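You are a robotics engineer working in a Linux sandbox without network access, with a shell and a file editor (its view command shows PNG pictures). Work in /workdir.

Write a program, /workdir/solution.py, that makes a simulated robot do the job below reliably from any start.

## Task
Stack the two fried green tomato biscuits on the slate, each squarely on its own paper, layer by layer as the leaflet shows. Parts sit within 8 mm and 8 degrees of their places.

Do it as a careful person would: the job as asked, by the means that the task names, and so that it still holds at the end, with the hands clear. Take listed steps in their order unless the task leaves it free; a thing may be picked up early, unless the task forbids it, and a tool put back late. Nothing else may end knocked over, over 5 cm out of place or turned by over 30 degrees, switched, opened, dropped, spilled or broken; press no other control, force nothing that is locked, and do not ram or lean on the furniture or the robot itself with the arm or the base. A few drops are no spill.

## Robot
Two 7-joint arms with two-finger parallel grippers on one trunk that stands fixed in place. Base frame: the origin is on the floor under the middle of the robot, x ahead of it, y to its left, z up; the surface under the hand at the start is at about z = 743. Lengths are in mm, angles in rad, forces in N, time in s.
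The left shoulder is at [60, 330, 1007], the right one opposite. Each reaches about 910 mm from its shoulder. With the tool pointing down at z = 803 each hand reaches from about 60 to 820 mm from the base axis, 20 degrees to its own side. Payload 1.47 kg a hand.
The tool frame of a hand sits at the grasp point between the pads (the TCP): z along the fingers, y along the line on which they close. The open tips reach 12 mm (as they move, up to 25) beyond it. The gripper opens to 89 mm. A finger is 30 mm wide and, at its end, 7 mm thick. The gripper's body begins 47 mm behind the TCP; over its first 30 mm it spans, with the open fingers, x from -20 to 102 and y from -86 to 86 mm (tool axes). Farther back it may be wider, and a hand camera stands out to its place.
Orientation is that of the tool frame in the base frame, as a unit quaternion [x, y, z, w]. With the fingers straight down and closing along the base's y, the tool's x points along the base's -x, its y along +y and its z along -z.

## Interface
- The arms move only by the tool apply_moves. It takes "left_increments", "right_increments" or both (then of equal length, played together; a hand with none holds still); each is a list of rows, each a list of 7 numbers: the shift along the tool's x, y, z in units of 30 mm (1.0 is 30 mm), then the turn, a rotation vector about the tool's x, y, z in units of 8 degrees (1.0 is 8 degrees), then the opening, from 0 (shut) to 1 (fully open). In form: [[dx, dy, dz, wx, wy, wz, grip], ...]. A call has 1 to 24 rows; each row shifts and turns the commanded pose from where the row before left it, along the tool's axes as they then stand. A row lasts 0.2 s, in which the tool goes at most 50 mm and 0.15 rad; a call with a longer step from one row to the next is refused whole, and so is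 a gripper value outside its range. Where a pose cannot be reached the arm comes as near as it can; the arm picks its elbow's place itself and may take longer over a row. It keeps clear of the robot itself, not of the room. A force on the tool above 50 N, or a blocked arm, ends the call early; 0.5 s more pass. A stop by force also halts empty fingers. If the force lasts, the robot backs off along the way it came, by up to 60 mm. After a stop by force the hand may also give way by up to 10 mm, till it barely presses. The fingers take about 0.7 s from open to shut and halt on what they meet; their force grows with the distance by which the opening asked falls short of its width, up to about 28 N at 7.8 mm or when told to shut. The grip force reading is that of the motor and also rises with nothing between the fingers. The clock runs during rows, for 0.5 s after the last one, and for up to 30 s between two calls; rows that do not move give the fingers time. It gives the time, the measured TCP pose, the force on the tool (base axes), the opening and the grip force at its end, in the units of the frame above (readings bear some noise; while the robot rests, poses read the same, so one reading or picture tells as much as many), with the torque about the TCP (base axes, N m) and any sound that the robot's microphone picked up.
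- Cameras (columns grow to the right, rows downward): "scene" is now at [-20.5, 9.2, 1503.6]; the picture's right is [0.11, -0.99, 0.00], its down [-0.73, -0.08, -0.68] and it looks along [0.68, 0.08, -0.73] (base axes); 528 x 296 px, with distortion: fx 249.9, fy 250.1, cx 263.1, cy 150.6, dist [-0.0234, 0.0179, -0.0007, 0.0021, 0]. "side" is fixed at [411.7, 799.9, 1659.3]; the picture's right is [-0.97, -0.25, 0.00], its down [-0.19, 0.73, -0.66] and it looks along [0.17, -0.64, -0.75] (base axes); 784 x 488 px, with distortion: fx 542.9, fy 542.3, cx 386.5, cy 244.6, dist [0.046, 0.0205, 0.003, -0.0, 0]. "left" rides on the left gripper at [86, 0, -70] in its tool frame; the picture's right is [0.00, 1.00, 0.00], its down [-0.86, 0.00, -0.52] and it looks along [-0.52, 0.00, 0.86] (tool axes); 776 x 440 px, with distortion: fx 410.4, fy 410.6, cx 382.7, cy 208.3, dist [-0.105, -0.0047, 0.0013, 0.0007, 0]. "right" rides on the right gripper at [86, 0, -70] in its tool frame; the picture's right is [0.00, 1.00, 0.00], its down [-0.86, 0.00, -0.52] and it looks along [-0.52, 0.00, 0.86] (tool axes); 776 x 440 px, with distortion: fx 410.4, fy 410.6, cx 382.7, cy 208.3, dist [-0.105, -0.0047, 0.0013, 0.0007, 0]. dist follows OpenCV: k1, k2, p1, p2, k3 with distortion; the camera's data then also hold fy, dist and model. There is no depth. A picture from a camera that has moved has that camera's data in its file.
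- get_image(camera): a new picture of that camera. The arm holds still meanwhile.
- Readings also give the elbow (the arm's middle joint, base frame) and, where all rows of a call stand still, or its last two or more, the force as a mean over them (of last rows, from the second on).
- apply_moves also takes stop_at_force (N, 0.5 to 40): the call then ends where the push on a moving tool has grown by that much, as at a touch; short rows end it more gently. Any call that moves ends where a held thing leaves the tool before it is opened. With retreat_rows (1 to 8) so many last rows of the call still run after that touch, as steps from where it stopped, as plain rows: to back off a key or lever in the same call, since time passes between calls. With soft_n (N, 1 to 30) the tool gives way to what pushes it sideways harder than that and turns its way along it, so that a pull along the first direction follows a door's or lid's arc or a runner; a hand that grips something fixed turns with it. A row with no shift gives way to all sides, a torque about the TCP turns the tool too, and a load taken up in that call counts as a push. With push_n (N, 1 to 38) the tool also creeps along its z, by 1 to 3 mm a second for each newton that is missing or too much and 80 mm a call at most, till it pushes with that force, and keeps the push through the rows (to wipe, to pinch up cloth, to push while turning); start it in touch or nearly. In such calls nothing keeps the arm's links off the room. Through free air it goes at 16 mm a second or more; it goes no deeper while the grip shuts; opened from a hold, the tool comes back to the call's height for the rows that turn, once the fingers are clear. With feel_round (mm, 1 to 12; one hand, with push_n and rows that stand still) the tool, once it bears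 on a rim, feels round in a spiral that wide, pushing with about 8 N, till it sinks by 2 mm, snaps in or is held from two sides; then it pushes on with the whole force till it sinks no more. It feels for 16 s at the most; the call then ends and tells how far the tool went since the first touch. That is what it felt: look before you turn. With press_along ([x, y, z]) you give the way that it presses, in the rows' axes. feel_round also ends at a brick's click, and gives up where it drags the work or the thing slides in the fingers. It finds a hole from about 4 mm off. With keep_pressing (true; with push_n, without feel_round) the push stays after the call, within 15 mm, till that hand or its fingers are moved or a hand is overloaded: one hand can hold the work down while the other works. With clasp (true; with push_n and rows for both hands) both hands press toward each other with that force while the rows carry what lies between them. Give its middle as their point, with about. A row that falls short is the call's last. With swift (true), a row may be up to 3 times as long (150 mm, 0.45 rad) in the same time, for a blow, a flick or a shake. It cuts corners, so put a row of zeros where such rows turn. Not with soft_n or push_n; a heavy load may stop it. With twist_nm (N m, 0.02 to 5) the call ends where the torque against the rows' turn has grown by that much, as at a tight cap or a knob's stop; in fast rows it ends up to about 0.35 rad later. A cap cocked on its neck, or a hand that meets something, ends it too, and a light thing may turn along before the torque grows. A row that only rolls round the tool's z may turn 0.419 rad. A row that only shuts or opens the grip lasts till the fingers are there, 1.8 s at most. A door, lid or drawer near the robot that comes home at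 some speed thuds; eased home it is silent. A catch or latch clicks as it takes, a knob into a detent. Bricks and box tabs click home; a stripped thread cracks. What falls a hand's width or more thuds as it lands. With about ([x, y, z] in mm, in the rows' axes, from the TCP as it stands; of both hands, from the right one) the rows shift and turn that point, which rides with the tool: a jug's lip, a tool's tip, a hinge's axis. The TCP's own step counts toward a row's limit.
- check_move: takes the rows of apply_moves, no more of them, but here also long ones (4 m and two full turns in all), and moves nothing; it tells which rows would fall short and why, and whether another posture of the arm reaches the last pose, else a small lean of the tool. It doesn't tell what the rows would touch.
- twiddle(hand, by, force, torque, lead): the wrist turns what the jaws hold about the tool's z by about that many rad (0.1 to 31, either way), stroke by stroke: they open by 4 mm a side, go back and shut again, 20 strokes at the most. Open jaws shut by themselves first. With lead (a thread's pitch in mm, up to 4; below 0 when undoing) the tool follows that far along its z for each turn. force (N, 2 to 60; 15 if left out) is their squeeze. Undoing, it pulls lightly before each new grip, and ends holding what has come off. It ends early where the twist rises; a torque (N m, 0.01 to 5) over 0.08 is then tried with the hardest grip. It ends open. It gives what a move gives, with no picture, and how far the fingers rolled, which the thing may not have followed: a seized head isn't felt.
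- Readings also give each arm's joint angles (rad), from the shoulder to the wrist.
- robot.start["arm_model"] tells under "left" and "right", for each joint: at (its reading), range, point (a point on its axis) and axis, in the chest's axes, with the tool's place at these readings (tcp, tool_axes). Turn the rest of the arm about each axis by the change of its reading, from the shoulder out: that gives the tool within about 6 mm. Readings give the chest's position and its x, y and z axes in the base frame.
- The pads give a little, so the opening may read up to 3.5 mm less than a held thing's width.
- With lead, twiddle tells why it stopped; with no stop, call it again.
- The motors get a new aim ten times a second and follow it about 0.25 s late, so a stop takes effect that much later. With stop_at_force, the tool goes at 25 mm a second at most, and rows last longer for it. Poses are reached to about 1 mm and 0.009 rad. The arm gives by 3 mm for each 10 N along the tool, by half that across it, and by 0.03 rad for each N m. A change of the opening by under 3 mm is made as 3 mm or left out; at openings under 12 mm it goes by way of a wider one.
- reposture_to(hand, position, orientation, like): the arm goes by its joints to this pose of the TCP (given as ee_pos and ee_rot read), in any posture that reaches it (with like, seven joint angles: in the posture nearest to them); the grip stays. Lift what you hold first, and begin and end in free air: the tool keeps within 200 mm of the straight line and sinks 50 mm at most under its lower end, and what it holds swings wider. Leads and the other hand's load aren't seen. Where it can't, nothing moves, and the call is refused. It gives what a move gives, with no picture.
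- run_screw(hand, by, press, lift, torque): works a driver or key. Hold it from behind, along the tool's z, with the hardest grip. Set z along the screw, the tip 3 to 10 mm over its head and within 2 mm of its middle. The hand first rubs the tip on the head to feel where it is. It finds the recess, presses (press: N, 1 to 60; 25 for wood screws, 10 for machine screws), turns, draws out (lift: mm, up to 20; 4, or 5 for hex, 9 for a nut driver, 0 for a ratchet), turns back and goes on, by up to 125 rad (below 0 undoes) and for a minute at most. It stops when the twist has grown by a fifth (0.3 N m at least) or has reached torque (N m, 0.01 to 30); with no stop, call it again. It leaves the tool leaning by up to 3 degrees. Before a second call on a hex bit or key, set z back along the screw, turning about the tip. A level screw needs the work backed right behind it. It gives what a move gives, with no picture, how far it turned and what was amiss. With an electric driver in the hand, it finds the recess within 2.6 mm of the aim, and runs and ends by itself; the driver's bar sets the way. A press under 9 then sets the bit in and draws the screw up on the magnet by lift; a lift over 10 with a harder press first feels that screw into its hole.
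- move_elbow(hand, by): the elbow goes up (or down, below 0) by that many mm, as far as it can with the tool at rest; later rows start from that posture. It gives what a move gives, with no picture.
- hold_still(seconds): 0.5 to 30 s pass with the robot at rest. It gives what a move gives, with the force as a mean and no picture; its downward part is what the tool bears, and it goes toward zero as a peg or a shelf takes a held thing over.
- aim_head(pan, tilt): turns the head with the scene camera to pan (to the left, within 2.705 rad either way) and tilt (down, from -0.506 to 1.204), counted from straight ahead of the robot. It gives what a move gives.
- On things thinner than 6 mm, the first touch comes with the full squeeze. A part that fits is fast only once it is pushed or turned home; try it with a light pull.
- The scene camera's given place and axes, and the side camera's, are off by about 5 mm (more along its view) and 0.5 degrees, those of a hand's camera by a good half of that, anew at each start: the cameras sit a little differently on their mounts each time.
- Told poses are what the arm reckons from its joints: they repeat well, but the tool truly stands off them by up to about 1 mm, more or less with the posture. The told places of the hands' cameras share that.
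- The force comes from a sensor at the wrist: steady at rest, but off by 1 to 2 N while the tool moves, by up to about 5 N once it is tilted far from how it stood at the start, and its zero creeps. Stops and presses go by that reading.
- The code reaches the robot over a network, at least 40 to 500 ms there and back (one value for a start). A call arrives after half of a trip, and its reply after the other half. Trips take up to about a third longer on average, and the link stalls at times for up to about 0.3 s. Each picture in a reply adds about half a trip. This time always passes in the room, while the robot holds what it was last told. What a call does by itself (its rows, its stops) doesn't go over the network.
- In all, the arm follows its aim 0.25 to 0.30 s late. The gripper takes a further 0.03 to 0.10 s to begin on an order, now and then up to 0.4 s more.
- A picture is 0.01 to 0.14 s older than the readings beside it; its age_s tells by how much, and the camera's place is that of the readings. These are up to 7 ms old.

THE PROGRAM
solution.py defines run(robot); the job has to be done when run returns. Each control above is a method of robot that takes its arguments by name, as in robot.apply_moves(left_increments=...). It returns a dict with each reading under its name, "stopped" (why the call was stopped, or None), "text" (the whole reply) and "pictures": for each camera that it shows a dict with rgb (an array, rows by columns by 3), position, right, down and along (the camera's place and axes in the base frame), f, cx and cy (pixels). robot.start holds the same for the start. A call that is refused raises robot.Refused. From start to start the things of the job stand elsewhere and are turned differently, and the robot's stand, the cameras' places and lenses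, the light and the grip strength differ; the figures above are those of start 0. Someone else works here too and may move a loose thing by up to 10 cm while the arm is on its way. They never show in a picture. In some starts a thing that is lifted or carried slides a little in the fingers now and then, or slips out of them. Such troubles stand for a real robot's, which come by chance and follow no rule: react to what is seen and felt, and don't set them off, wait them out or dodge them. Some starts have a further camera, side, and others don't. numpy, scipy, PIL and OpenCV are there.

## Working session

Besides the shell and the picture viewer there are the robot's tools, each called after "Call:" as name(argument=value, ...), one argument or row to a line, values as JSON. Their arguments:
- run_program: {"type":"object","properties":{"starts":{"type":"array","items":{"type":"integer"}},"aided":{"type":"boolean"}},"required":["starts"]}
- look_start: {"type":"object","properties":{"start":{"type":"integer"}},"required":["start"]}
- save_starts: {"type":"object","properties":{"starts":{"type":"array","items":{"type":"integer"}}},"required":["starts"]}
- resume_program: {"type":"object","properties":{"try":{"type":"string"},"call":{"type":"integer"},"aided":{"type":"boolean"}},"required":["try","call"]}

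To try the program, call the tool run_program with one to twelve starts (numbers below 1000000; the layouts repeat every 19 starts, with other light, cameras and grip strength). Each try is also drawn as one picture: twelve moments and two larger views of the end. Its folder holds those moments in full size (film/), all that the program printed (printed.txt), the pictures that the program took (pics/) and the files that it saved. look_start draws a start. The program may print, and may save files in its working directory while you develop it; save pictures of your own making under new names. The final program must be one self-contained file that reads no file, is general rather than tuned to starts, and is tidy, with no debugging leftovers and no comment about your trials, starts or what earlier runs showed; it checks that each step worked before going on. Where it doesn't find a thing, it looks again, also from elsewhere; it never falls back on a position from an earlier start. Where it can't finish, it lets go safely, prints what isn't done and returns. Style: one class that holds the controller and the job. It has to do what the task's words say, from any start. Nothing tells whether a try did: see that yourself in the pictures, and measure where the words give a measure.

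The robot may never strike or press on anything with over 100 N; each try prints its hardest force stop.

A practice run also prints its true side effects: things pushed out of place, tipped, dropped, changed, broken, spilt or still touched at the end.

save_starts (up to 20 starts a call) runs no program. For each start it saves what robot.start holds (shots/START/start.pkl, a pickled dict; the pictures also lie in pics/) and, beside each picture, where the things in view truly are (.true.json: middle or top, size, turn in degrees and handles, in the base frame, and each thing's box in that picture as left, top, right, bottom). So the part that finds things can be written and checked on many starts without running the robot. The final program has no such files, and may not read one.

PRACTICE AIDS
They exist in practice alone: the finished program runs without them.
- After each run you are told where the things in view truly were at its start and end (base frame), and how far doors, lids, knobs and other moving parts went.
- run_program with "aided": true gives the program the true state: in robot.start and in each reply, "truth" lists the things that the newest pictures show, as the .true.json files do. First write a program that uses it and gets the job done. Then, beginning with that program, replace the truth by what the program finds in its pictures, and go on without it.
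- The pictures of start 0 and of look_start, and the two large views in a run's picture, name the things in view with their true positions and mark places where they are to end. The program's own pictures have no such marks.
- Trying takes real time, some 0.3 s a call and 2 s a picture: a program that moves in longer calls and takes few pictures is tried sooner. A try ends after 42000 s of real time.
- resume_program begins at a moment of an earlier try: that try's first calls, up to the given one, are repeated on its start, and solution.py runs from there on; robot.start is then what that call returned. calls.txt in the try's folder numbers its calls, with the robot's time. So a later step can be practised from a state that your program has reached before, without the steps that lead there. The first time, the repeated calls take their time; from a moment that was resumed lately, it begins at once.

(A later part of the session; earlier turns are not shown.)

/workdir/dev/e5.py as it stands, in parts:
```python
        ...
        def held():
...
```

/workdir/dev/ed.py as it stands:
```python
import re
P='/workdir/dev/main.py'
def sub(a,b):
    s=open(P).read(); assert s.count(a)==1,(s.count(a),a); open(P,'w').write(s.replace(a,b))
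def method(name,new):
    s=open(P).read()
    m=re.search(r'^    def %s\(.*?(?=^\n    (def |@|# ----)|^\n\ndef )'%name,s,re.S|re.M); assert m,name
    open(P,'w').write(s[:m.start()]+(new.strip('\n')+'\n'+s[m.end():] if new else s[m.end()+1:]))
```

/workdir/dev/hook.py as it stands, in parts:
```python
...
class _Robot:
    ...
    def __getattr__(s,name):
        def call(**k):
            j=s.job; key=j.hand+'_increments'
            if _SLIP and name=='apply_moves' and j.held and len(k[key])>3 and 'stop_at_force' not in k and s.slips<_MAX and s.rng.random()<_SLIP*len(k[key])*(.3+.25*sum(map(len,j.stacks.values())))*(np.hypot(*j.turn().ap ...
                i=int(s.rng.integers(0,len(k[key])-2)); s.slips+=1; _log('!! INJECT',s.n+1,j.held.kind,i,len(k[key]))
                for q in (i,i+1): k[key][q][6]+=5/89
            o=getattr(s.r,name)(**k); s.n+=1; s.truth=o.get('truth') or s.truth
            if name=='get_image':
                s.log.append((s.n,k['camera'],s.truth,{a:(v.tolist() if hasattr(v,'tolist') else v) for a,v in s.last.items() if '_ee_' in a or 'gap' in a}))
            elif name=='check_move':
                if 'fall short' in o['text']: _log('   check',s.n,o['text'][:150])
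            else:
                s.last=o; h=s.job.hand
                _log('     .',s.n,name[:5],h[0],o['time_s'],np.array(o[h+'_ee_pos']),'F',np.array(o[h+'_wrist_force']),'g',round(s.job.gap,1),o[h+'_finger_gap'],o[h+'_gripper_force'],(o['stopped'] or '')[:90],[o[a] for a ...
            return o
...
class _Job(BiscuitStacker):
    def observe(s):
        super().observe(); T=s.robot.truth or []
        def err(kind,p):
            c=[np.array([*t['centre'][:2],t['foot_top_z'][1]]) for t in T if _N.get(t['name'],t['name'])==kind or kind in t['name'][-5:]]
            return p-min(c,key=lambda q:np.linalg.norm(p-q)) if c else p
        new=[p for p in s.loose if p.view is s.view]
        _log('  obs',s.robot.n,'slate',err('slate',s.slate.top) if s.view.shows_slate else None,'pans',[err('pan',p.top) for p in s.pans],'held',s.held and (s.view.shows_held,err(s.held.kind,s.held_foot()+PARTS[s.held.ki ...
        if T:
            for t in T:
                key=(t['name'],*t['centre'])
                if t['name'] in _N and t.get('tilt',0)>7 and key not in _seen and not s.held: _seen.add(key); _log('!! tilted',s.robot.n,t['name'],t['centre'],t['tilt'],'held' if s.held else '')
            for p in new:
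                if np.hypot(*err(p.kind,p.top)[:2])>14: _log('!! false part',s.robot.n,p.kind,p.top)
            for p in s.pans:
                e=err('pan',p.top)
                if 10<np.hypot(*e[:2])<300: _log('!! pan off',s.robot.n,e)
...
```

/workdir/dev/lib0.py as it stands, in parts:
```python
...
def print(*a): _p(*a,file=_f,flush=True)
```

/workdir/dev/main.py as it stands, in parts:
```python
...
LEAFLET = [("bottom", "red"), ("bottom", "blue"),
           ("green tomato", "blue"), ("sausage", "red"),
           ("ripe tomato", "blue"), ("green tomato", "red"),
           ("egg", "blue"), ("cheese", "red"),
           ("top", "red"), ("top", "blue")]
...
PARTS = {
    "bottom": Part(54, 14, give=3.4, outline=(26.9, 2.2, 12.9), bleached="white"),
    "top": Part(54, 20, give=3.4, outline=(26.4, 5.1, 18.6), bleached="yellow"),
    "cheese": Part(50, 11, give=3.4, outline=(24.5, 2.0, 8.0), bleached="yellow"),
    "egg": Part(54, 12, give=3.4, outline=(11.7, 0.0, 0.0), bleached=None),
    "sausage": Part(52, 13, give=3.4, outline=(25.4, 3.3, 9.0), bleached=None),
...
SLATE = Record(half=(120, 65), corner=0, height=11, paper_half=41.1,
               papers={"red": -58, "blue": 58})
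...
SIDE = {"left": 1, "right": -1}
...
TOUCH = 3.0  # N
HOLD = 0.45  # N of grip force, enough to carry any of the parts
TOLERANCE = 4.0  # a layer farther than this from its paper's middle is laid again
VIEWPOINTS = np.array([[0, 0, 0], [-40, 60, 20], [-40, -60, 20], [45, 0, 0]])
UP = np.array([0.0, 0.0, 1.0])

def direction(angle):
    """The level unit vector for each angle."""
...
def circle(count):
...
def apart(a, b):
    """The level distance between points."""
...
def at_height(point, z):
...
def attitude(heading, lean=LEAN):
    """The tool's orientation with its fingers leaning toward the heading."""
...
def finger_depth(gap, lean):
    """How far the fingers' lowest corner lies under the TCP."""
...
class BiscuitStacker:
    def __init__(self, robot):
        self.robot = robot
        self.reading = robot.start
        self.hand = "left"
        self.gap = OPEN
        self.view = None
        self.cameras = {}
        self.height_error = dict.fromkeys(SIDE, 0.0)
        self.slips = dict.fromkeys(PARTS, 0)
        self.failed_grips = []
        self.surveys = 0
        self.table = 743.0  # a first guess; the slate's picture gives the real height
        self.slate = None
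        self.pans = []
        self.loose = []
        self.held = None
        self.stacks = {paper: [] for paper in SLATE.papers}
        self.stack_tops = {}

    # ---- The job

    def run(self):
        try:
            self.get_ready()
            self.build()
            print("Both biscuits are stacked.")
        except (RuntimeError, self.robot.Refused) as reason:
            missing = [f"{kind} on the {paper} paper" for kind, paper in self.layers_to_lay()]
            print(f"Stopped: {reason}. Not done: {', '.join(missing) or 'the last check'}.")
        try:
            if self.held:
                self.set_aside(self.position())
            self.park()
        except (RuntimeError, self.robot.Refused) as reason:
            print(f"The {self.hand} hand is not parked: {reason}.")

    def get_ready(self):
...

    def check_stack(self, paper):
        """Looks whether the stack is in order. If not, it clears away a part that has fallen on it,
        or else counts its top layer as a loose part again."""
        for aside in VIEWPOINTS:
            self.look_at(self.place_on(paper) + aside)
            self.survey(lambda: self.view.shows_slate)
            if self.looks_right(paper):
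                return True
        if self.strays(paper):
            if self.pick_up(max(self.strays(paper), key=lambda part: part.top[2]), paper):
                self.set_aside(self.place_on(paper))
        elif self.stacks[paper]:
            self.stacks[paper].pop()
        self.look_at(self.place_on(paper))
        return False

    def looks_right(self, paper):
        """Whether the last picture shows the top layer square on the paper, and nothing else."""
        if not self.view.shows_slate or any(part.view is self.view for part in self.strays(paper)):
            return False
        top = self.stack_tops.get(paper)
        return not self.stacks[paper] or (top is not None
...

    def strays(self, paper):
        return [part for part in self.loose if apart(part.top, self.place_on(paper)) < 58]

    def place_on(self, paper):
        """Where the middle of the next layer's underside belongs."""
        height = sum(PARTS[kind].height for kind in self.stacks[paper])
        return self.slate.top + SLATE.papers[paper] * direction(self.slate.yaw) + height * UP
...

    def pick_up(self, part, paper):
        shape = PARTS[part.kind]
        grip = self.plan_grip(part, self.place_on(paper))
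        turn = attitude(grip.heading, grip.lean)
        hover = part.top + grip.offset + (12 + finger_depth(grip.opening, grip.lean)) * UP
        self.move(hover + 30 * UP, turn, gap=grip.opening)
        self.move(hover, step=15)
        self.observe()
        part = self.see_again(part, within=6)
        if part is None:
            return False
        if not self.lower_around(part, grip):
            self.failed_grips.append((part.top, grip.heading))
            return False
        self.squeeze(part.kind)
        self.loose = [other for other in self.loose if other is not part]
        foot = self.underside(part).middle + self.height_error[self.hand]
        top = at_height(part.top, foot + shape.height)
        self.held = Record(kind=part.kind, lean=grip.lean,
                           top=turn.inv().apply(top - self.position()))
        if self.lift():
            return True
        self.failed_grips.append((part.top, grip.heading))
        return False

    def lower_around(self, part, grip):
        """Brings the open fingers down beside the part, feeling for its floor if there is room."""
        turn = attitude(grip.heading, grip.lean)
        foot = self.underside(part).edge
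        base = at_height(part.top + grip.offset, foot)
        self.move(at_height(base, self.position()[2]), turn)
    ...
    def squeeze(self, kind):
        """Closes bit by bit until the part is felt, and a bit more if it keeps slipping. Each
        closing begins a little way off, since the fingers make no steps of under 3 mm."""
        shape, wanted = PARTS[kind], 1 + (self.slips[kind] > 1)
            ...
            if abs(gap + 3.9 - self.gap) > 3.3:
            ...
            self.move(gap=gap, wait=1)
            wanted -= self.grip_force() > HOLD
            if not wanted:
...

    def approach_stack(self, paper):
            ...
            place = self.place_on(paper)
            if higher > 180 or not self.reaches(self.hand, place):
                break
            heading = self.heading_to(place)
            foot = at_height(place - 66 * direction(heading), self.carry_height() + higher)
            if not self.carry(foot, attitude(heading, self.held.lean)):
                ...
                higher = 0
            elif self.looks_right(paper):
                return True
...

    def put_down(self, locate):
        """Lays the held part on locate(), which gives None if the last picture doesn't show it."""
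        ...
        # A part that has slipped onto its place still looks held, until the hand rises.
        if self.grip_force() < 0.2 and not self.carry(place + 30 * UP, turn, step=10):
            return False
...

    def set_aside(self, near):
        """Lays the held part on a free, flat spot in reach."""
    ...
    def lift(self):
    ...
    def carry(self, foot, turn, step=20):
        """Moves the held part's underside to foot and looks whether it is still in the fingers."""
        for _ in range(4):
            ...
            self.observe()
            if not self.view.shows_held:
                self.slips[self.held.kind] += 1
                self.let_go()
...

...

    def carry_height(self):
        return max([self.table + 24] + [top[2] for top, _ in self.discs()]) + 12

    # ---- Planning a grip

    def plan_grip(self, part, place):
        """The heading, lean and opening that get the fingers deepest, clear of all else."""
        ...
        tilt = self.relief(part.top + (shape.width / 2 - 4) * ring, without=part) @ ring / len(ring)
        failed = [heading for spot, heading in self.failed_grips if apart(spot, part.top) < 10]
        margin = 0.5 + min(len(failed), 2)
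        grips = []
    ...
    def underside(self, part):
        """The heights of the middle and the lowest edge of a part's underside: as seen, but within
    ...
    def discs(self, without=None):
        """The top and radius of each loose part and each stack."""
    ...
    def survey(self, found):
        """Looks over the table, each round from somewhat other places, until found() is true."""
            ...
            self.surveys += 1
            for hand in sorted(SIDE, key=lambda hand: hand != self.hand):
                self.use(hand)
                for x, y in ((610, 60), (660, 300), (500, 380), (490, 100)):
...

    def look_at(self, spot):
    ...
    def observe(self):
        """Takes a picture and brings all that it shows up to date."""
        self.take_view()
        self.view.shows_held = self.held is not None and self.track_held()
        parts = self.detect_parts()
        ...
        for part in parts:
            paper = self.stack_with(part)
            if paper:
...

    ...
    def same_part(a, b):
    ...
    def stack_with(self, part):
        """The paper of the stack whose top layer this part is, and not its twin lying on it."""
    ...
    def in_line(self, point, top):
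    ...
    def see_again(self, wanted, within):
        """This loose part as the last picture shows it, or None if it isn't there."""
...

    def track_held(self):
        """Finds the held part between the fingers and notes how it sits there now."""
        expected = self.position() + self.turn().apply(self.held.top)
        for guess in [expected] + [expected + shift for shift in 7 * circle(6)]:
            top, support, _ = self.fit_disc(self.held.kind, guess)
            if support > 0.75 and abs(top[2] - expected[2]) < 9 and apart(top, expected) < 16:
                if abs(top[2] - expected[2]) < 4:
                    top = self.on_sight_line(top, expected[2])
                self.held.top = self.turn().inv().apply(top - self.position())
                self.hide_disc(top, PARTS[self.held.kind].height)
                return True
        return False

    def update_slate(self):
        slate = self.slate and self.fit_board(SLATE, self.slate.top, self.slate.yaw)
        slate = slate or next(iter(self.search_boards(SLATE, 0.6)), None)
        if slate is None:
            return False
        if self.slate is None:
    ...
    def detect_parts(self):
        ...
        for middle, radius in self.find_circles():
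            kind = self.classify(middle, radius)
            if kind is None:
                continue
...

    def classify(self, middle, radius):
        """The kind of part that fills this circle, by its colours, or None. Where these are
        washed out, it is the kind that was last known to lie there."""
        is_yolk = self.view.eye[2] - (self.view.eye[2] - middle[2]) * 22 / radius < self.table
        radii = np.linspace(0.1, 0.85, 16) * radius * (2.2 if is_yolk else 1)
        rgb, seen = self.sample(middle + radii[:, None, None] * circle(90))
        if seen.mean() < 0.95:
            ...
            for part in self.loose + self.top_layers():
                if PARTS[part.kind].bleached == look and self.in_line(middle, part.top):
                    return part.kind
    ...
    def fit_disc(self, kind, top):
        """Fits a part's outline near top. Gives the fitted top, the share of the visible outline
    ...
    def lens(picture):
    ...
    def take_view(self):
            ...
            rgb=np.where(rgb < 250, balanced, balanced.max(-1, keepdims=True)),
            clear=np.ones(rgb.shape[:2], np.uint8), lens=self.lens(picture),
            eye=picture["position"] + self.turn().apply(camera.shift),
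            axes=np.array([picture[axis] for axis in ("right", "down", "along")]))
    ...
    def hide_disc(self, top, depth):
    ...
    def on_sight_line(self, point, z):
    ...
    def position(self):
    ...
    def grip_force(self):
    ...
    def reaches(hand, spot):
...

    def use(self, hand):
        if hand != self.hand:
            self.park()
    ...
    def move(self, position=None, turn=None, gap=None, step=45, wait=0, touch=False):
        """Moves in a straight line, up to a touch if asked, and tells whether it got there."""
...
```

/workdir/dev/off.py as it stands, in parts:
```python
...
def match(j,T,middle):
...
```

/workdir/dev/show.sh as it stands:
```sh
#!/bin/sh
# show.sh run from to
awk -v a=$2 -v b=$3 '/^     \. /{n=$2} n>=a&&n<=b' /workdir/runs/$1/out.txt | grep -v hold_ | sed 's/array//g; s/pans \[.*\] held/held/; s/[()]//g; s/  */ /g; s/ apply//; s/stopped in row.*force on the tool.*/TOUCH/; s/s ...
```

View /workdir/v.png

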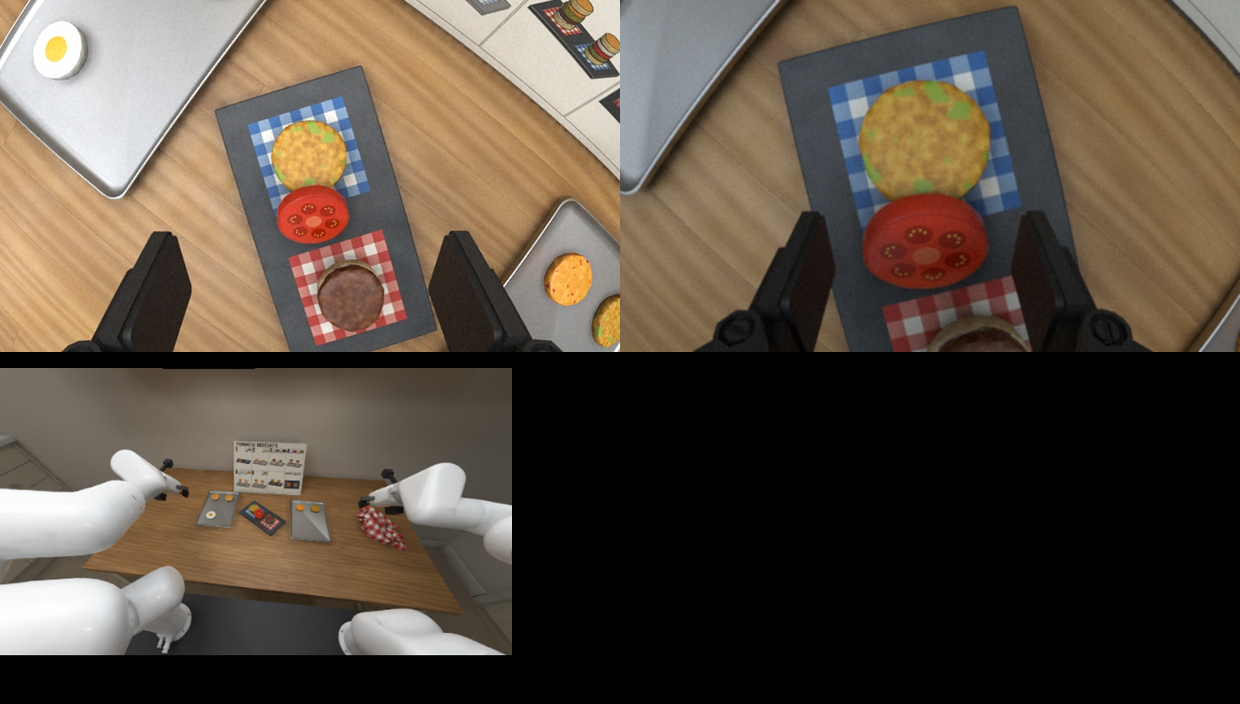

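```bash
cd /workdir/dev && cat > e15.py <<'E'
from ed import *
method('pick_up','''
    def pick_up(self, part, paper):
        """Takes the part, unless a last look from right above shows that it has gone. One that
        was missed so before and yet found there again leans too steeply to look round."""
        grip = self.plan_grip(part, self.place_on(paper))
        turn = attitude(grip.heading, grip.lean)
        hover = part.top + grip.offset + (12 + finger_depth(grip.opening, grip.lean)) * UP
        self.move(at_height(hover, max(hover[2], self.carry_height()) + 35), turn, gap=grip.opening)
        self.move(hover, turn, step=5, touch=True)
        self.observe()
        seen = self.see_again(part, within=6)
        if seen is None and not self.failed_headings(part):
            self.failed_grips.append((part.top, np.nan))
            return False
        part = seen or part
        if self.lower_around(part, grip):
            self.squeeze(part.kind)
            foot = self.underside(part).middle + self.height_error[self.hand]
            top = at_height(part.top, foot + PARTS[part.kind].height)
            self.loose = [other for other in self.loose if not self.same_part(other, part)]
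            self.held = Record(kind=part.kind, lean=grip.lean, askew=seen is None,
                               top=turn.inv().apply(top - self.position()))
            if self.lift():
                return True
        self.failed_grips.append((part.top, grip.heading))
        return False

    def failed_headings(self, part):
        return [heading for spot, heading in self.failed_grips if apart(spot, part.top) < 6]
''')
sub('''        failed = [heading for spot, heading in self.failed_grips if apart(spot, part.top) < 10]
''','''        failed = self.failed_headings(part)
''')
sub('''            if higher > 180 or not self.reaches(self.hand, place):
''','''            if higher > 180 or self.held.askew or not self.reaches(self.hand, place):
''')
sub('''            if not self.view.shows_held:
                self.slips''','''            self.held.askew = not self.view.shows_held
            if self.held.askew and self.grip_force() < SLACK:
                self.slips''')
sub('''        """Moves the held part's underside to foot and looks whether it is still in the fingers."""''',
    '''        """Moves the held part's underside to foot and tells whether it is still seen or felt."""''')
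sub('if self.grip_force() < 0.2 and','if self.grip_force() < SLACK and')
sub('''enough to carry any of the parts
''','''enough to carry any of the parts
SLACK = 0.25  # N of grip force, more than empty fingers show
''')
method('carry_height','''
    def carry_height(self):
        clearance = 27 if self.held and self.held.askew else 12
        return max([self.table + 24] + [top[2] for top, _ in self.discs()]) + clearance
''')
sub('''VIEWPOINTS = np.array([[0, 0, 0], [-40, 60, 20], [-40, -60, 20], [45, 0, 0]])
''','''VIEWPOINTS = np.array([[0, 0, 0], [-40, 60, 20], [-40, -60, 20], [55, 0, 0],
                       [-80, 0, 0], [0, 100, 0], [0, -100, 0]])  # offsets for looking again
''')
E
python e15.py; cd ..; sed -i 's/^    def put_down/    def put_down/' dev/main.py; cat > dev/resume_tail.py <<'E'
E
cat dev/main.py dev/hook.py | sed 's/^_SLIP=0; _MAX=5/_SLIP=0.02; _MAX=6/' > solution.py; python -c "import solution"; awk 'length>100' dev/main.py
python - <<'E'
s=open('/workdir/solution.py').read()
# inject only on the last leg to the stack
s=s.replace("s.rng.random()<_SLIP*len(k[key])*(.3+.25*sum(map(len,j.stacks.values())))","len(k[key])==4 and s.rng.random()<.4*(sum(map(len,j.stacks.values()))>3)").replace("_MAX=6","_MAX=2")
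open('/workdir/solution.py','w').write(s)
E
```

```text
(no output)
```

Call:
run_program(
  starts=[28,29,30,31],
  aided=true,
)

```text
start 28: the program ran to its end; ended at 726 s after 535 calls; force stops 0; side effects: none; picture: runs/023_start28/film.png
truly, at the start (base frame, mm): serving slate middle [600.0, 39.0, 738.0], turned 52.0 degrees; biscuit bottom middle [563.0, 457.0, 739.0], turned 56.0 degrees; sausage patty middle [523.0, -260.0, 743.0], turned -91.0 degrees; fried green tomato middle [525.0, -174.0, 743.0], turned -91.0 degrees; pimento cheese round middle [685.0, -178.0, 742.0], turned -91.0 degrees; biscuit top middle [728.0, 334.0, 746.0], turned -91.0 degrees; biscuit bottom middle [567.0, 252.0, 743.0], turned -91.0 degrees; fried green tomato middle [683.0, -264.0, 743.0], turned -91.0 degrees; ripe tomato round middle [604.0, -219.0, 742.0], turned -91.0 degrees; egg round middle [647.0, 293.0, 742.0], turned -91.0 degrees; biscuit top middle [726.0, 248.0, 746.0], turned -91.0 degrees; bread pan middle [647.0, 293.0, 739.0], turned -91.0 degrees; fillings pan middle [604.0, -219.0, 739.0], turned -91.0 degrees
truly, at the end (base frame, mm): serving slate middle [600.0, 39.0, 738.0], turned 52.0 degrees; biscuit bottom middle [636.0, 85.0, 750.0], turned 19.0 degrees; sausage patty middle [566.0, -6.0, 764.0], turned -67.0 degrees; fried green tomato middle [635.0, 85.0, 764.0], turned -74.0 degrees; pimento cheese round middle [566.0, -7.0, 790.0], turned -72.0 degrees; biscuit top middle [635.0, 85.0, 804.0], turned -115.0 degrees; biscuit bottom middle [566.0, -6.0, 750.0], turned -116.0 degrees; fried green tomato middle [564.0, -6.0, 777.0], turned -122.0 degrees; ripe tomato round middle [637.0, 85.0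, 777.0], turned -67.0 degrees; egg round middle [635.0, 84.0, 788.0], turned -111.0 degrees; biscuit top middle [564.0, -6.0, 805.0], turned -118.0 degrees; checked towel middle [593.0, -565.0, 754.0], its own corners [[565.0, -557.0, 733.0], [688.0, -511.0, 733.0], [696.0, -601.0, 733.0], [448.0, -663.0, 733.0]], 23% lying open; bread pan middle [647.0, 293.0, 739.0], turned -91.0 degrees; fillings pan middle [604.0, -219.0, 739.0], turned -91.0 degrees
Both biscuits are stacked.

start 29: the program ran to its end; ended at 885 s after 645 calls; force stops 0; side effects: none; picture: runs/023_start29/film.png
truly, at the start (base frame, mm): serving slate middle [598.0, -31.0, 736.0], turned 30.0 degrees; biscuit bottom middle [549.0, 375.0, 737.0], turned 120.0 degrees; sausage patty middle [549.0, -314.0, 741.0], turned -91.0 degrees; fried green tomato middle [551.0, -228.0, 741.0], turned -91.0 degrees; pimento cheese round middle [711.0, -231.0, 740.0], turned -91.0 degrees; biscuit top middle [720.0, 279.0, 744.0], turned -91.0 degrees; biscuit bottom middle [559.0, 196.0, 741.0], turned -91.0 degrees; fried green tomato middle [709.0, -317.0, 741.0], turned -91.0 degrees; ripe tomato round middle [630.0, -273.0, 740.0], turned -91.0 degrees; egg round middle [639.0, 237.0, 740.0], turned -91.0 degrees; biscuit top middle [719.0, 193.0, 744.0], turned -91.0 degrees; fillings pan middle [630.0, -273.0, 737.0], turned -91.0 degrees; checked towel middle [587.0, -621.0, 753.0], its own corners [[559.0, -613.0, 731.0], [681.0, -567.0, 731.0], [690.0, -657.0, 731.0], [442.0, -719.0, 732.0]], 23% lying open
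truly, at the end (base frame, mm): serving slate middle [598.0, -31.0, 736.0], turned 30.0 degrees; biscuit bottom middle [648.0, -1.0, 748.0], turned 31.0 degrees; sausage patty middle [548.0, -60.0, 762.0], turned -64.0 degrees; fried green tomato middle [648.0, -1.0, 762.0], turned -73.0 degrees; pimento cheese round middle [549.0, -60.0, 788.0], turned -71.0 degrees; biscuit top middle [647.0, -1.0, 802.0], turned -116.0 degrees; biscuit bottom middle [549.0, -60.0, 748.0], turned -115.0 degrees; fried green tomato middle [548.0, -60.0, 775.0], turned -63.0 degrees; ripe tomato round middle [648.0, -1.0, 775.0], turned -43.0 degrees; egg round middle [647.0, -1.0, 786.0], turned -114.0 degrees; biscuit top middle [548.0, -60.0, 803.0], turned -118.0 degrees; fillings pan middle [630.0, -273.0, 737.0], turned -91.0 degrees; checked towel middle [587.0, -621.0, 753.0], its own corners [[559.0, -613.0, 731.0], [681.0, -567.0, 731.0], [690.0, -657.0, 731.0], [442.0, -719.0, 732.0]], 23% lying open; bread pan middle [639.0, 237.0, 737.0], turned -91.0 degrees
Both biscuits are stacked.

start 30: the program ran to its end; ended at 5040 s after 5322 calls; force stops 0; side effects: none; picture: runs/023_start30/film.png
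truly, at the start (base frame, mm): serving slate middle [608.0, -44.0, 747.0], turned -11.0 degrees; biscuit bottom middle [564.0, 329.0, 749.0], turned -165.0 degrees; sausage patty middle [584.0, -354.0, 752.0], turned -89.0 degrees; fried green tomato middle [583.0, -268.0, 753.0], turned -89.0 degrees; pimento cheese round middle [743.0, -266.0, 751.0], turned -89.0 degrees; biscuit top middle [733.0, 247.0, 756.0], turned -88.0 degrees; biscuit bottom middle [576.0, 157.0, 753.0], turned -88.0 degrees; fried green tomato middle [744.0, -352.0, 753.0], turned -89.0 degrees; ripe tomato round middle [664.0, -310.0, 751.0], turned -89.0 degrees; egg round middle [655.0, 202.0, 752.0], turned -88.0 degrees; biscuit top middle [736.0, 161.0, 756.0], turned -88.0 degrees; bread pan middle [655.0, 202.0, 748.0], turned -88.0 degrees; fillings pan middle [664.0, -310.0, 748.0], turned -89.0 degrees
truly, at the end (base frame, mm): serving slate middle [608.0, -44.0, 747.0], turned -11.0 degrees; biscuit bottom middle [665.0, -56.0, 760.0], turned 158.0 degrees; sausage patty middle [552.0, -32.0, 773.0], turned -55.0 degrees; fried green tomato middle [665.0, -56.0, 774.0], turned -73.0 degrees; pimento cheese round middle [428.0, -23.0, 747.0], turned -153.0 degrees; biscuit top middle [733.0, 247.0, 756.0], turned -88.0 degrees; biscuit bottom middle [551.0, -33.0, 760.0], turned -106.0 degrees; fried green tomato middle [448.0, 78.0, 749.0], turned -38.0 degrees; ripe tomato round middle [666.0, -55.0, 786.0], turned -67.0 degrees; egg round middle [663.0, -55.0, 798.0], turned -109.0 degrees; biscuit top middle [736.0, 161.0, 756.0], turned -88.0 degrees; fillings pan middle [664.0, -310.0, 748.0], turned -89.0 degrees; bread pan middle [655.0, 202.0, 748.0], turned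 -88.0 degrees; checked towel middle [643.0, -658.0, 764.0], its own corners [[615.0, -651.0, 743.0], [735.0, -599.0, 743.0], [748.0, -689.0, 743.0], [504.0, -763.0, 743.0]], 23% lying open
Stopped: too many tries failed. Not done: cheese on the red paper, top on the red paper, top on the blue paper.

start 31: the program ran to its end; ended at 2517 s after 2351 calls; force stops 0; side effects: none; picture: runs/023_start31/film.png
truly, at the start (base frame, mm): serving slate middle [637.0, 78.0, 737.0], turned -154.0 degrees; biscuit bottom middle [549.0, 372.0, 743.0], turned 104.0 degrees; sausage patty middle [568.0, -232.0, 742.0], turned -80.0 degrees; fried green tomato middle [553.0, -147.0, 743.0], turned -80.0 degrees; pimento cheese round middle [710.0, -119.0, 741.0], turned -80.0 degrees; biscuit top middle [736.0, 361.0, 746.0], turned -89.0 degrees; biscuit bottom middle [578.0, 271.0, 743.0], turned -89.0 degrees; fried green tomato middle [726.0, -203.0, 743.0], turned -80.0 degrees; ripe tomato round middle [639.0, -175.0, 741.0], turned -80.0 degrees; egg round middle [657.0, 316.0, 742.0], turned -89.0 degrees; biscuit top middle [738.0, 275.0, 746.0], turned -89.0 degrees; fillings pan middle [639.0, -175.0, 738.0], turned -80.0 degrees; checked towel middle [642.0, -544.0, 754.0], its own corners [[614.0, -537.0, 733.0], [734.0, -486.0, 733.0], [747.0, -575.0, 733.0], [502.0, -649.0, 733.0]], 23% lying open
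truly, at the end (base frame, mm): serving slate middle [637.0, 78.0, 737.0], turned -154.0 degrees; biscuit bottom middle [586.0, 52.0, 750.0], turned 41.0 degrees; sausage patty middle [688.0, 103.0, 763.0], turned -56.0 degrees; fried green tomato middle [586.0, 52.0, 764.0], turned -65.0 degrees; pimento cheese round middle [710.0, -119.0, 741.0], turned -80.0 degrees; biscuit top middle [736.0, 361.0, 746.0], turned -89.0 degrees; biscuit bottom middle [689.0, 104.0, 750.0], turned -102.0 degrees; fried green tomato middle [726.0, -203.0, 743.0], turned -80.0 degrees; ripe tomato round middle [549.0, 27.0, 763.0], turned -56.0 degrees; egg round middle [657.0, 316.0, 742.0], turned -89.0 degrees; biscuit top middle [738.0, 275.0, 746.0], turned -89.0 degrees; bread pan middle [657.0, 316.0, 738.0], turned -89.0 degrees; checked towel middle [642.0, -544.0, 754.0], its own corners [[614.0, -537.0, 733.0], [734.0, -486.0, 733.0], [747.0, -575.0, 733.0], [502.0, -649.0, 733.0]], 23% lying open; fillings pan middle [639.0, -175.0, 738.0], turned -80.0 degrees
Stopped: too many tries failed. Not done: green tomato on the red paper, egg on the blue paper, cheese on the red paper, top on the red paper, top on the blue paper.
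```

```bash
cd /workdir && python dev/rep.py 023 16 | grep -v "!! carry\|approach_stack\|put_down" | cut -c1-170 | head -90
```

```text
023_start28 535 calls 117 pics 725.8 s cpu 57 table 732.06 surveys 5 checks 0 | sq 0.7 0.7 0.7 0.7 1.5 1.1 1.5 1.1 0.3 0.7 0.7 0.3 | dz -1.69 -0.22
     !! INJECT 251 green tomato 1 4
     !! tilted 268 fried green tomato [524.0, -31.0, 763.0] 31
     !! INJECT 340 green tomato 0 4
023_start29 645 calls 134 pics 885.4 s cpu 62 table 730.11 surveys 2 checks 0 | sq 0.7 0.7 1.5 0.3 0.7 0.7 1.1 0.7 0.7 0.7 0.7 0.7 0.7 1.5 0.7 | dz -0.79 0.15
     !! INJECT 278 egg 1 4
     !! tilted 286 egg round [607.0, 19.0, 762.0] 40
     !! pick_up 298 {kind=egg top=[604.4  17.5 755.3]} blue -> False
     !! set_aside 324 [646.9  -1.9 780.1]
     !! check_stack 364 blue -> False
     !! INJECT 386 ripe tomato 0 4
     !! set_aside 426 [647.3  -1.5 769.1]
     !! check_stack 443 blue -> False
023_start30 5322 calls 872 pics 5040.4 s cpu 447 table 741 surveys 1 checks 1149 | sq 0.7 1.1 0.7 0.7 0.7 0.7 0.7 0.7 1.1 0.7 3.1 0.7 3.1 0.7 3.1 1.1 3.1 1.1 3.1 0.7 3.1 
     !! pick_up 64 {kind=bottom top=[563.8 329.2 755.9]} blue -> False
     !! INJECT 244 green tomato 1 4
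     !! tilted 262 fried green tomato [508.0, -56.0, 772.0] 30
     !! pick_up 278 {kind=green tomato top=[509.3 -55.5 779.5]} red -> False
     !! check_stack 281 red -> False
     !! set_aside 350 [551.8 -32.4 793.2]
     !! set_aside 405 [550.8 -31.9 793.2]
     !! check_stack 428 red -> False
     !! set_aside 458 [552.  -32.2 793.2]
     !! pick_up 542 {kind=sausage top=[552.4 -32.  781.8]} red -> False
     !! check_stack 544 red -> False
     !! set_aside 575 [551.7 -31.5 793.2]
023_start31 2351 calls 224 pics 2516.8 s cpu 119 table 729 surveys 4 checks 0 | sq 0.7 0.7 1.5 0.7 0.7 3.1 3.1 3.1 3.1 3.1 3.1 3.1 3.1 3.1 3.1 3.1 3.1 3.1 3.1 3.1 3.1 3.1
     !! INJECT 208 ripe tomato 0 4
     !! tilted 226 ripe tomato round [549.0, 27.0, 763.0] 37
     !! pick_up 297 {kind=green tomato top=[585.   51.6 774.4]} blue -> False
     !! check_stack 299 blue -> False
     !! pick_up 357 {kind=green tomato top=[584.2  52.  772.3]} red -> False
     !! pick_up 414 {kind=green tomato top=[584.5  52.3 772.1]} red -> False
```

```bash
cd /workdir && dev/show.sh 023_start31 206 228 170 | sed 's/slate \[[^]]*\]//'; echo; dev/show.sh 023_start30 244 256 170 | sed 's/slate \[[^]]*\]//'| grep obs; echo; dev/show.sh 023_start29 336 366 170 | sed 's/slate \[[^]]*\]//'| grep obs
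```

```text
 . 206 r 236.9 [529.8 13.8 810.7] F [-0.6 -0.3 -0.5] g 54.3 54.3 0.7 
 obs 207  held True, [-1.7, -1.3, -2.7] tops {'blue': [0.7, 0.3]} new [] n 4
 approach_stack 207 blue -> True 
!! INJECT 208 ripe tomato 0 4
 . 208 r 239.2 [584.6 52.5 811. ] F [-0.5 -0.1 -0.1] g 54.3 54.3 0.1 
 obs 209  held True, [39.5, 32.7, 6.6] tops {} new [] n 4
 . 210 r 240.5 [580.4 44.8 808.2] F [-0.6 0. -0.2] g 54.3 54.3 0.0 
 obs 211  held True, [38.6, 24.1, 3.8] tops {} new [] n 4
 . 212 r 241.6 [577.5 46. 809.7] F [-0.4 0. 0.2] g 54.3 54.3 0.1 
 obs 213  held True, [41.1, 24.7, 5.3] tops {} new [] n 4
 . 214 r 242.7 [572.3 44.9 808.6] F [-0.4 0. 0.2] g 54.3 54.3 0.1 
 obs 215  held True, [39.6, 24.4, 4.2] tops {} new [] n 4
 . 219 r 247.4 [567.4 45.4 828.6] F [-0.7 -0.1 0. ] g 54.3 54.3 0.1 
 obs 220  held True, [29.8, 24.7, 24.2] tops {} new [] n 4
 . 221 r 251.4 [573.8 46.5 799.2] F [-0.5 -0.1 0. ] g 54.3 54.3 0.1 
 . 222 r 252.4 [573.8 46.6 799.2] F [-0.6 0. 0.1] g 69 69.3 0.1 
 . 223 r 253.6 [574. 46.9 839.4] F [-0.6 -0.1 -0.1] g 69 69.3 0.0 
 put_down 223 -> True 
 . 224 r 254.4 [573.3 46.5 868.8] F [ 0. -0.2 0.3] g 69 69.3 0.0 
 . 225 r 255.5 [549.2 26.5 919.3] F [-0.3 0. 0.1] g 89.0 88.9 0.1 
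 obs 226 slate None held None tops {} new ['cheese', [-1.3, 1.7, 3.1], 'green tomato', [-1. , -0.4, 1.9]] n 5
!! tilted 226 ripe tomato round [549.0, 27.0, 763.0] 37 
 . 227 r 259.0 [ 616.1 -114.5 1010. ] F [-0.4 0. 0.2] g 89.0 88.9 0.1 
 obs 228  held None tops {'red': [-0.4, -1.5]} new ['cheese', [-1.4, -0.1, 0.8], 'green tomato', [-1.7, -0.6, -0.1]] n 5

 obs 245  held True, [44. , 32.6, 23.4] tops {'blue': [ 3. , -0.8]} new [] n 4
 obs 247  held True, [47.1, 24. , 5.1] tops {'blue': [ 2.3, -0.1]} new [] n 4
 obs 249  held True, [38.9, 26.1, 8.6] tops {} new [] n 4
 obs 251  held True, [47.6, 31.2, 4.3] tops {'blue': [ 2.2, -0.1]} new [] n 4
 obs 256  held True, [39.8, 27.6, 29.6] tops {'blue': [2. , 0.1]} new [] n 4

 obs 348  held None tops {} new ['egg', [-1.1, 0.3, 0.1]] n 4
 obs 350  held None tops {'blue': [ 4.5, -2.3]} new ['egg', [-1.6, 0.3, 0.1], 'top', [-1.8, -1.6, 1.2]] n 4
 obs 352  held None tops {'blue': [ 4.5, -2.6], 'red': [0.3, 0.7]} new ['egg', [-1.6, 0.3, 0.1], 'top', [-2. , -0.9, 0.6], 'top', [-1.5, -1.6, 1.4]] n
 obs 354  held None tops {'blue': [ 4.5, -2.1], 'red': [0.1, 0.6]} new ['egg', [-1.6, 0.5, 0.1]] n 4
 obs 356  held None tops {'blue': [ 4.1, -2.3]} new ['cheese', [-2.3, 2. , 2.7], 'top', [-1.9, -1.3, 1.3]] n 4
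 obs 358  held None tops {'blue': [ 4.7, -2.3], 'red': [0.1, 0.7]} new ['egg', [-1.3, 0.4, 0.1]] n 4
 obs 360  held None tops {'blue': [ 3.8, -1.7], 'red': [-0.3, 0.1]} new ['egg', [-1.8, -0.1, 0.1], 'top', [-1.7, -1. , 0.3], 'top', [-1. , -1.5, 1. ]
 obs 362  held None tops {'red': [-0.1, 0.6]} new [] n 4
 obs 364  held None tops {} new ['egg', [-1.7, 0.3, 0.1], 'top', [-1.7, -1.9, 1.9], 'ripe tomato', [-0.7, 1.3, -3.1]] n 5
 obs 367  held None tops {'red': [-0.2, 0.6]} new ['ripe tomato', [-0.5, 0.4, 4.5], 'cheese', [-2.9, 2.4, 3.9]] n 5
```

```bash
cd /workdir/dev && python - <<'E'
import glob,re,numpy as np
from collections import Counter
C=Counter()
for d in glob.glob('/workdir/runs/02[123]*/out.txt')+glob.glob('/workdir/runs/019*/out.txt'):
    for l in open(d):
        m=re.match(r'     \. (\d+) (\w+) .* g ([\d.]+) ([\d.]+) ([\d.]+) (.*)',l)
        if m and 60<float(m[3])<80 and 'stopped' not in l: C[float(m[5])]+=1
print(sorted(C.items()))
E
cat > e16.py <<'E'
from ed import *
sub('''        if self.held:
            self.set_aside(self.place_on(paper))
        self.check_stack(paper)
''','''        if self.held:
            self.set_aside(self.place_on(paper))
        for _ in range(4):
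            if self.check_stack(paper):
                break
''')
method('check_stack','''
    def check_stack(self, paper):
        """Looks whether the stack is in order. If not, it clears away a loose part that lies on
        it, or else counts its top layer as a loose part again."""
        faults = 0
        for hand, aside in product(self.hands(), VIEWPOINTS):
            self.use(hand)
            self.look_at(self.place_on(paper) + aside)
            self.survey(lambda: self.view.shows_slate)
            if self.looks_right(paper, TOLERANCE):
                return True
            faults += paper in self.view.layers or bool(self.strays(paper))
            if faults > 1:
                break
        if self.strays(paper):
            if self.pick_up(max(self.strays(paper), key=lambda part: part.top[2]), paper):
                self.set_aside(self.place_on(paper))
        elif self.stacks[paper]:
            self.stacks[paper].pop()
        return False
''')
method('looks_right','''
    def looks_right(self, paper, tolerance):
        """Whether the last picture shows the top layer square on the paper, and nothing else."""
        if not self.view.shows_slate or self.strays(paper):
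            return False
        kind, offset = self.view.layers.get(paper, (None, 0))
        return not self.stacks[paper] or (kind == self.stacks[paper][-1] and offset < tolerance)
''')
method('strays','''
    def strays(self, paper):
        """The loose parts that the last picture shows on or against the stack."""
        return [part for part in self.loose
                if part.view is self.view and apart(part.top, self.place_on(paper)) < 58]
''')
method('place_on','''
    def place_on(self, paper, count=None):
        """Where the middle of the stack's top belongs, or that of its first count layers."""
        height = sum(PARTS[kind].height for kind in self.stacks[paper][:count])
        return self.slate.top + SLATE.papers[paper] * direction(self.slate.yaw) + height * UP
''')
sub('elif self.looks_right(paper):','elif self.looks_right(paper, 1.6 * TOLERANCE):')
sub('''        self.stack_tops = {}
        for part in parts:
            paper = self.stack_with(part)
            if paper:
                self.stack_tops[paper] = self.on_sight_line(part.top, self.place_on(paper)[2])
            else:
                self.loose.append(part)
''','''        self.loose += [part for part in parts if not self.note_layer(part)]
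''')
sub('''        self.stack_tops = {}
''','')
method('stack_with','''
    def note_layer(self, part):
        """Tells whether the part is a layer of a stack, rather than its twin lying on it, and notes
        how far it is off its place."""
        has_twin = sum(kind == part.kind for kind, _ in LEAFLET) > 1
        for paper, layers in self.stacks.items():
            if part.kind in layers:
                top = self.place_on(paper, layers.index(part.kind) + 1)
                too_high = part.top[2] > top[2] + 0.7 * PARTS[part.kind].height
                if self.offset(part.top, top) < 20 and not (has_twin and too_high):
                    self.view.layers.setdefault(paper, (part.kind, self.offset(part.top, top)))
                    return True
        return False
''')
method('in_line','''
    def offset(self, point, top):
        """How far the line of sight through the point misses top."""
        return apart(self.on_sight_line(point, top[2]), top)
''')
sub('self.in_line(middle, part.top):','self.offset(middle, part.top) < 20:')
sub('''lens=self.lens(picture),
''','''layers={}, lens=self.lens(picture),
''')
sub('''            for hand in sorted(SIDE, key=lambda hand: hand != self.hand):
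''','''            for hand in self.hands():
''')
sub('''    def use(self, hand):
''','''    def hands(self):
        """Both hands, the one at work first."""
        return sorted(SIDE, key=lambda hand: hand != self.hand)

    def use(self, hand):
''')
method('track_held','''
    def track_held(self):
        """Finds the held part between the fingers and notes how it sits there now. Unless the
        fingers feel it, it has to show its colours as well as its outline."""
        kind, shape = self.held.kind, PARTS[self.held.kind]
        expected = self.position() + self.turn().apply(self.held.top)
        for guess in [expected] + [expected + shift for shift in 7 * circle(6)]:
            top, support, _ = self.fit_disc(kind, guess)
            if support < 0.75 or abs(top[2] - expected[2]) > 9 or apart(top, expected) > 16:
                continue
            if self.held.felt or self.classify(top, 0.85 * shape.outline[0], kind == "egg") == kind:
                if abs(top[2] - expected[2]) < 4:
                    top = self.on_sight_line(top, expected[2])
                self.held.top = self.turn().inv().apply(top - self.position())
                self.hide_disc(top, shape.height)
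                return True
        return False
''')
sub('''            self.observe()
            self.held.askew = not self.view.shows_held
            if self.held.askew and self.grip_force() < SLACK:
''','''            self.held.felt = self.grip_force(1) > 2 * SLACK or self.grip_force(4) > SLACK
            self.observe()
            self.held.askew = not self.view.shows_held
            if not (self.held.felt or self.view.shows_held):
''')
sub('if self.grip_force() < SLACK and not','if not self.held.felt and not')
sub('wanted -= self.grip_force() > HOLD','wanted -= self.grip_force(4) > HOLD')
sub('askew=seen is None,','askew=seen is None, felt=False,')
method('grip_force','''
    def grip_force(self, readings):
        forces = [self.reading[f"{self.hand}_gripper_force"]]
        while len(forces) < readings:
            self.reading = self.robot.hold_still(seconds=0.5)
            forces.append(self.reading[f"{self.hand}_gripper_force"])
        return np.mean(forces)
''')
sub('def classify(self, middle, radius):','def classify(self, middle, radius, is_yolk):')
sub('''        is_yolk = self.view.eye[2] - (self.view.eye[2] - middle[2]) * 22 / radius < self.table
''','')
sub('''            kind = self.classify(middle, radius)
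''','''            is_yolk = self.view.eye[2] - (self.view.eye[2] - middle[2]) * 22 / radius < self.table
            kind = self.classify(middle, radius, is_yolk)
''')
sub('TOLERANCE = 4.0','TOLERANCE = 4.5')
E
python e16.py; cd ..; python - <<'E'
s=open('/workdir/dev/hook.py').read()
s=s.replace("{k:(v-s.place_on(k))[:2] for k,v in s.stack_tops.items()}","{k:(v[0],round(float(v[1]),1)) for k,v in s.view.layers.items()}")
s=s.replace("s.rng.random()<_SLIP*len(k[key])*(.3+.25*sum(map(len,j.stacks.values())))","(len(k[key])==4 and s.rng.random()<.4*(sum(map(len,j.stacks.values()))>3) if _SLIP>1 else s.rng.random()<_SLIP*len(k[key])*(.3+.25*sum(map(len,j.stacks.values()))))")
s=s.replace("            j=s.job;","            if s.n>1500: raise SystemError('dev: too many calls')\n            j=s.job;")
open('/workdir/dev/hook.py','w').write(s)
E
cat dev/main.py dev/hook.py | sed 's/^_SLIP=0; _MAX=5/_SLIP=2; _MAX=2/' > solution.py; python -c "import solution"; awk 'length>100' dev/main.py
```

```text
[(0.0, 1554), (0.1, 1600), (0.2, 197), (0.3, 11), (1.0, 1)]
```

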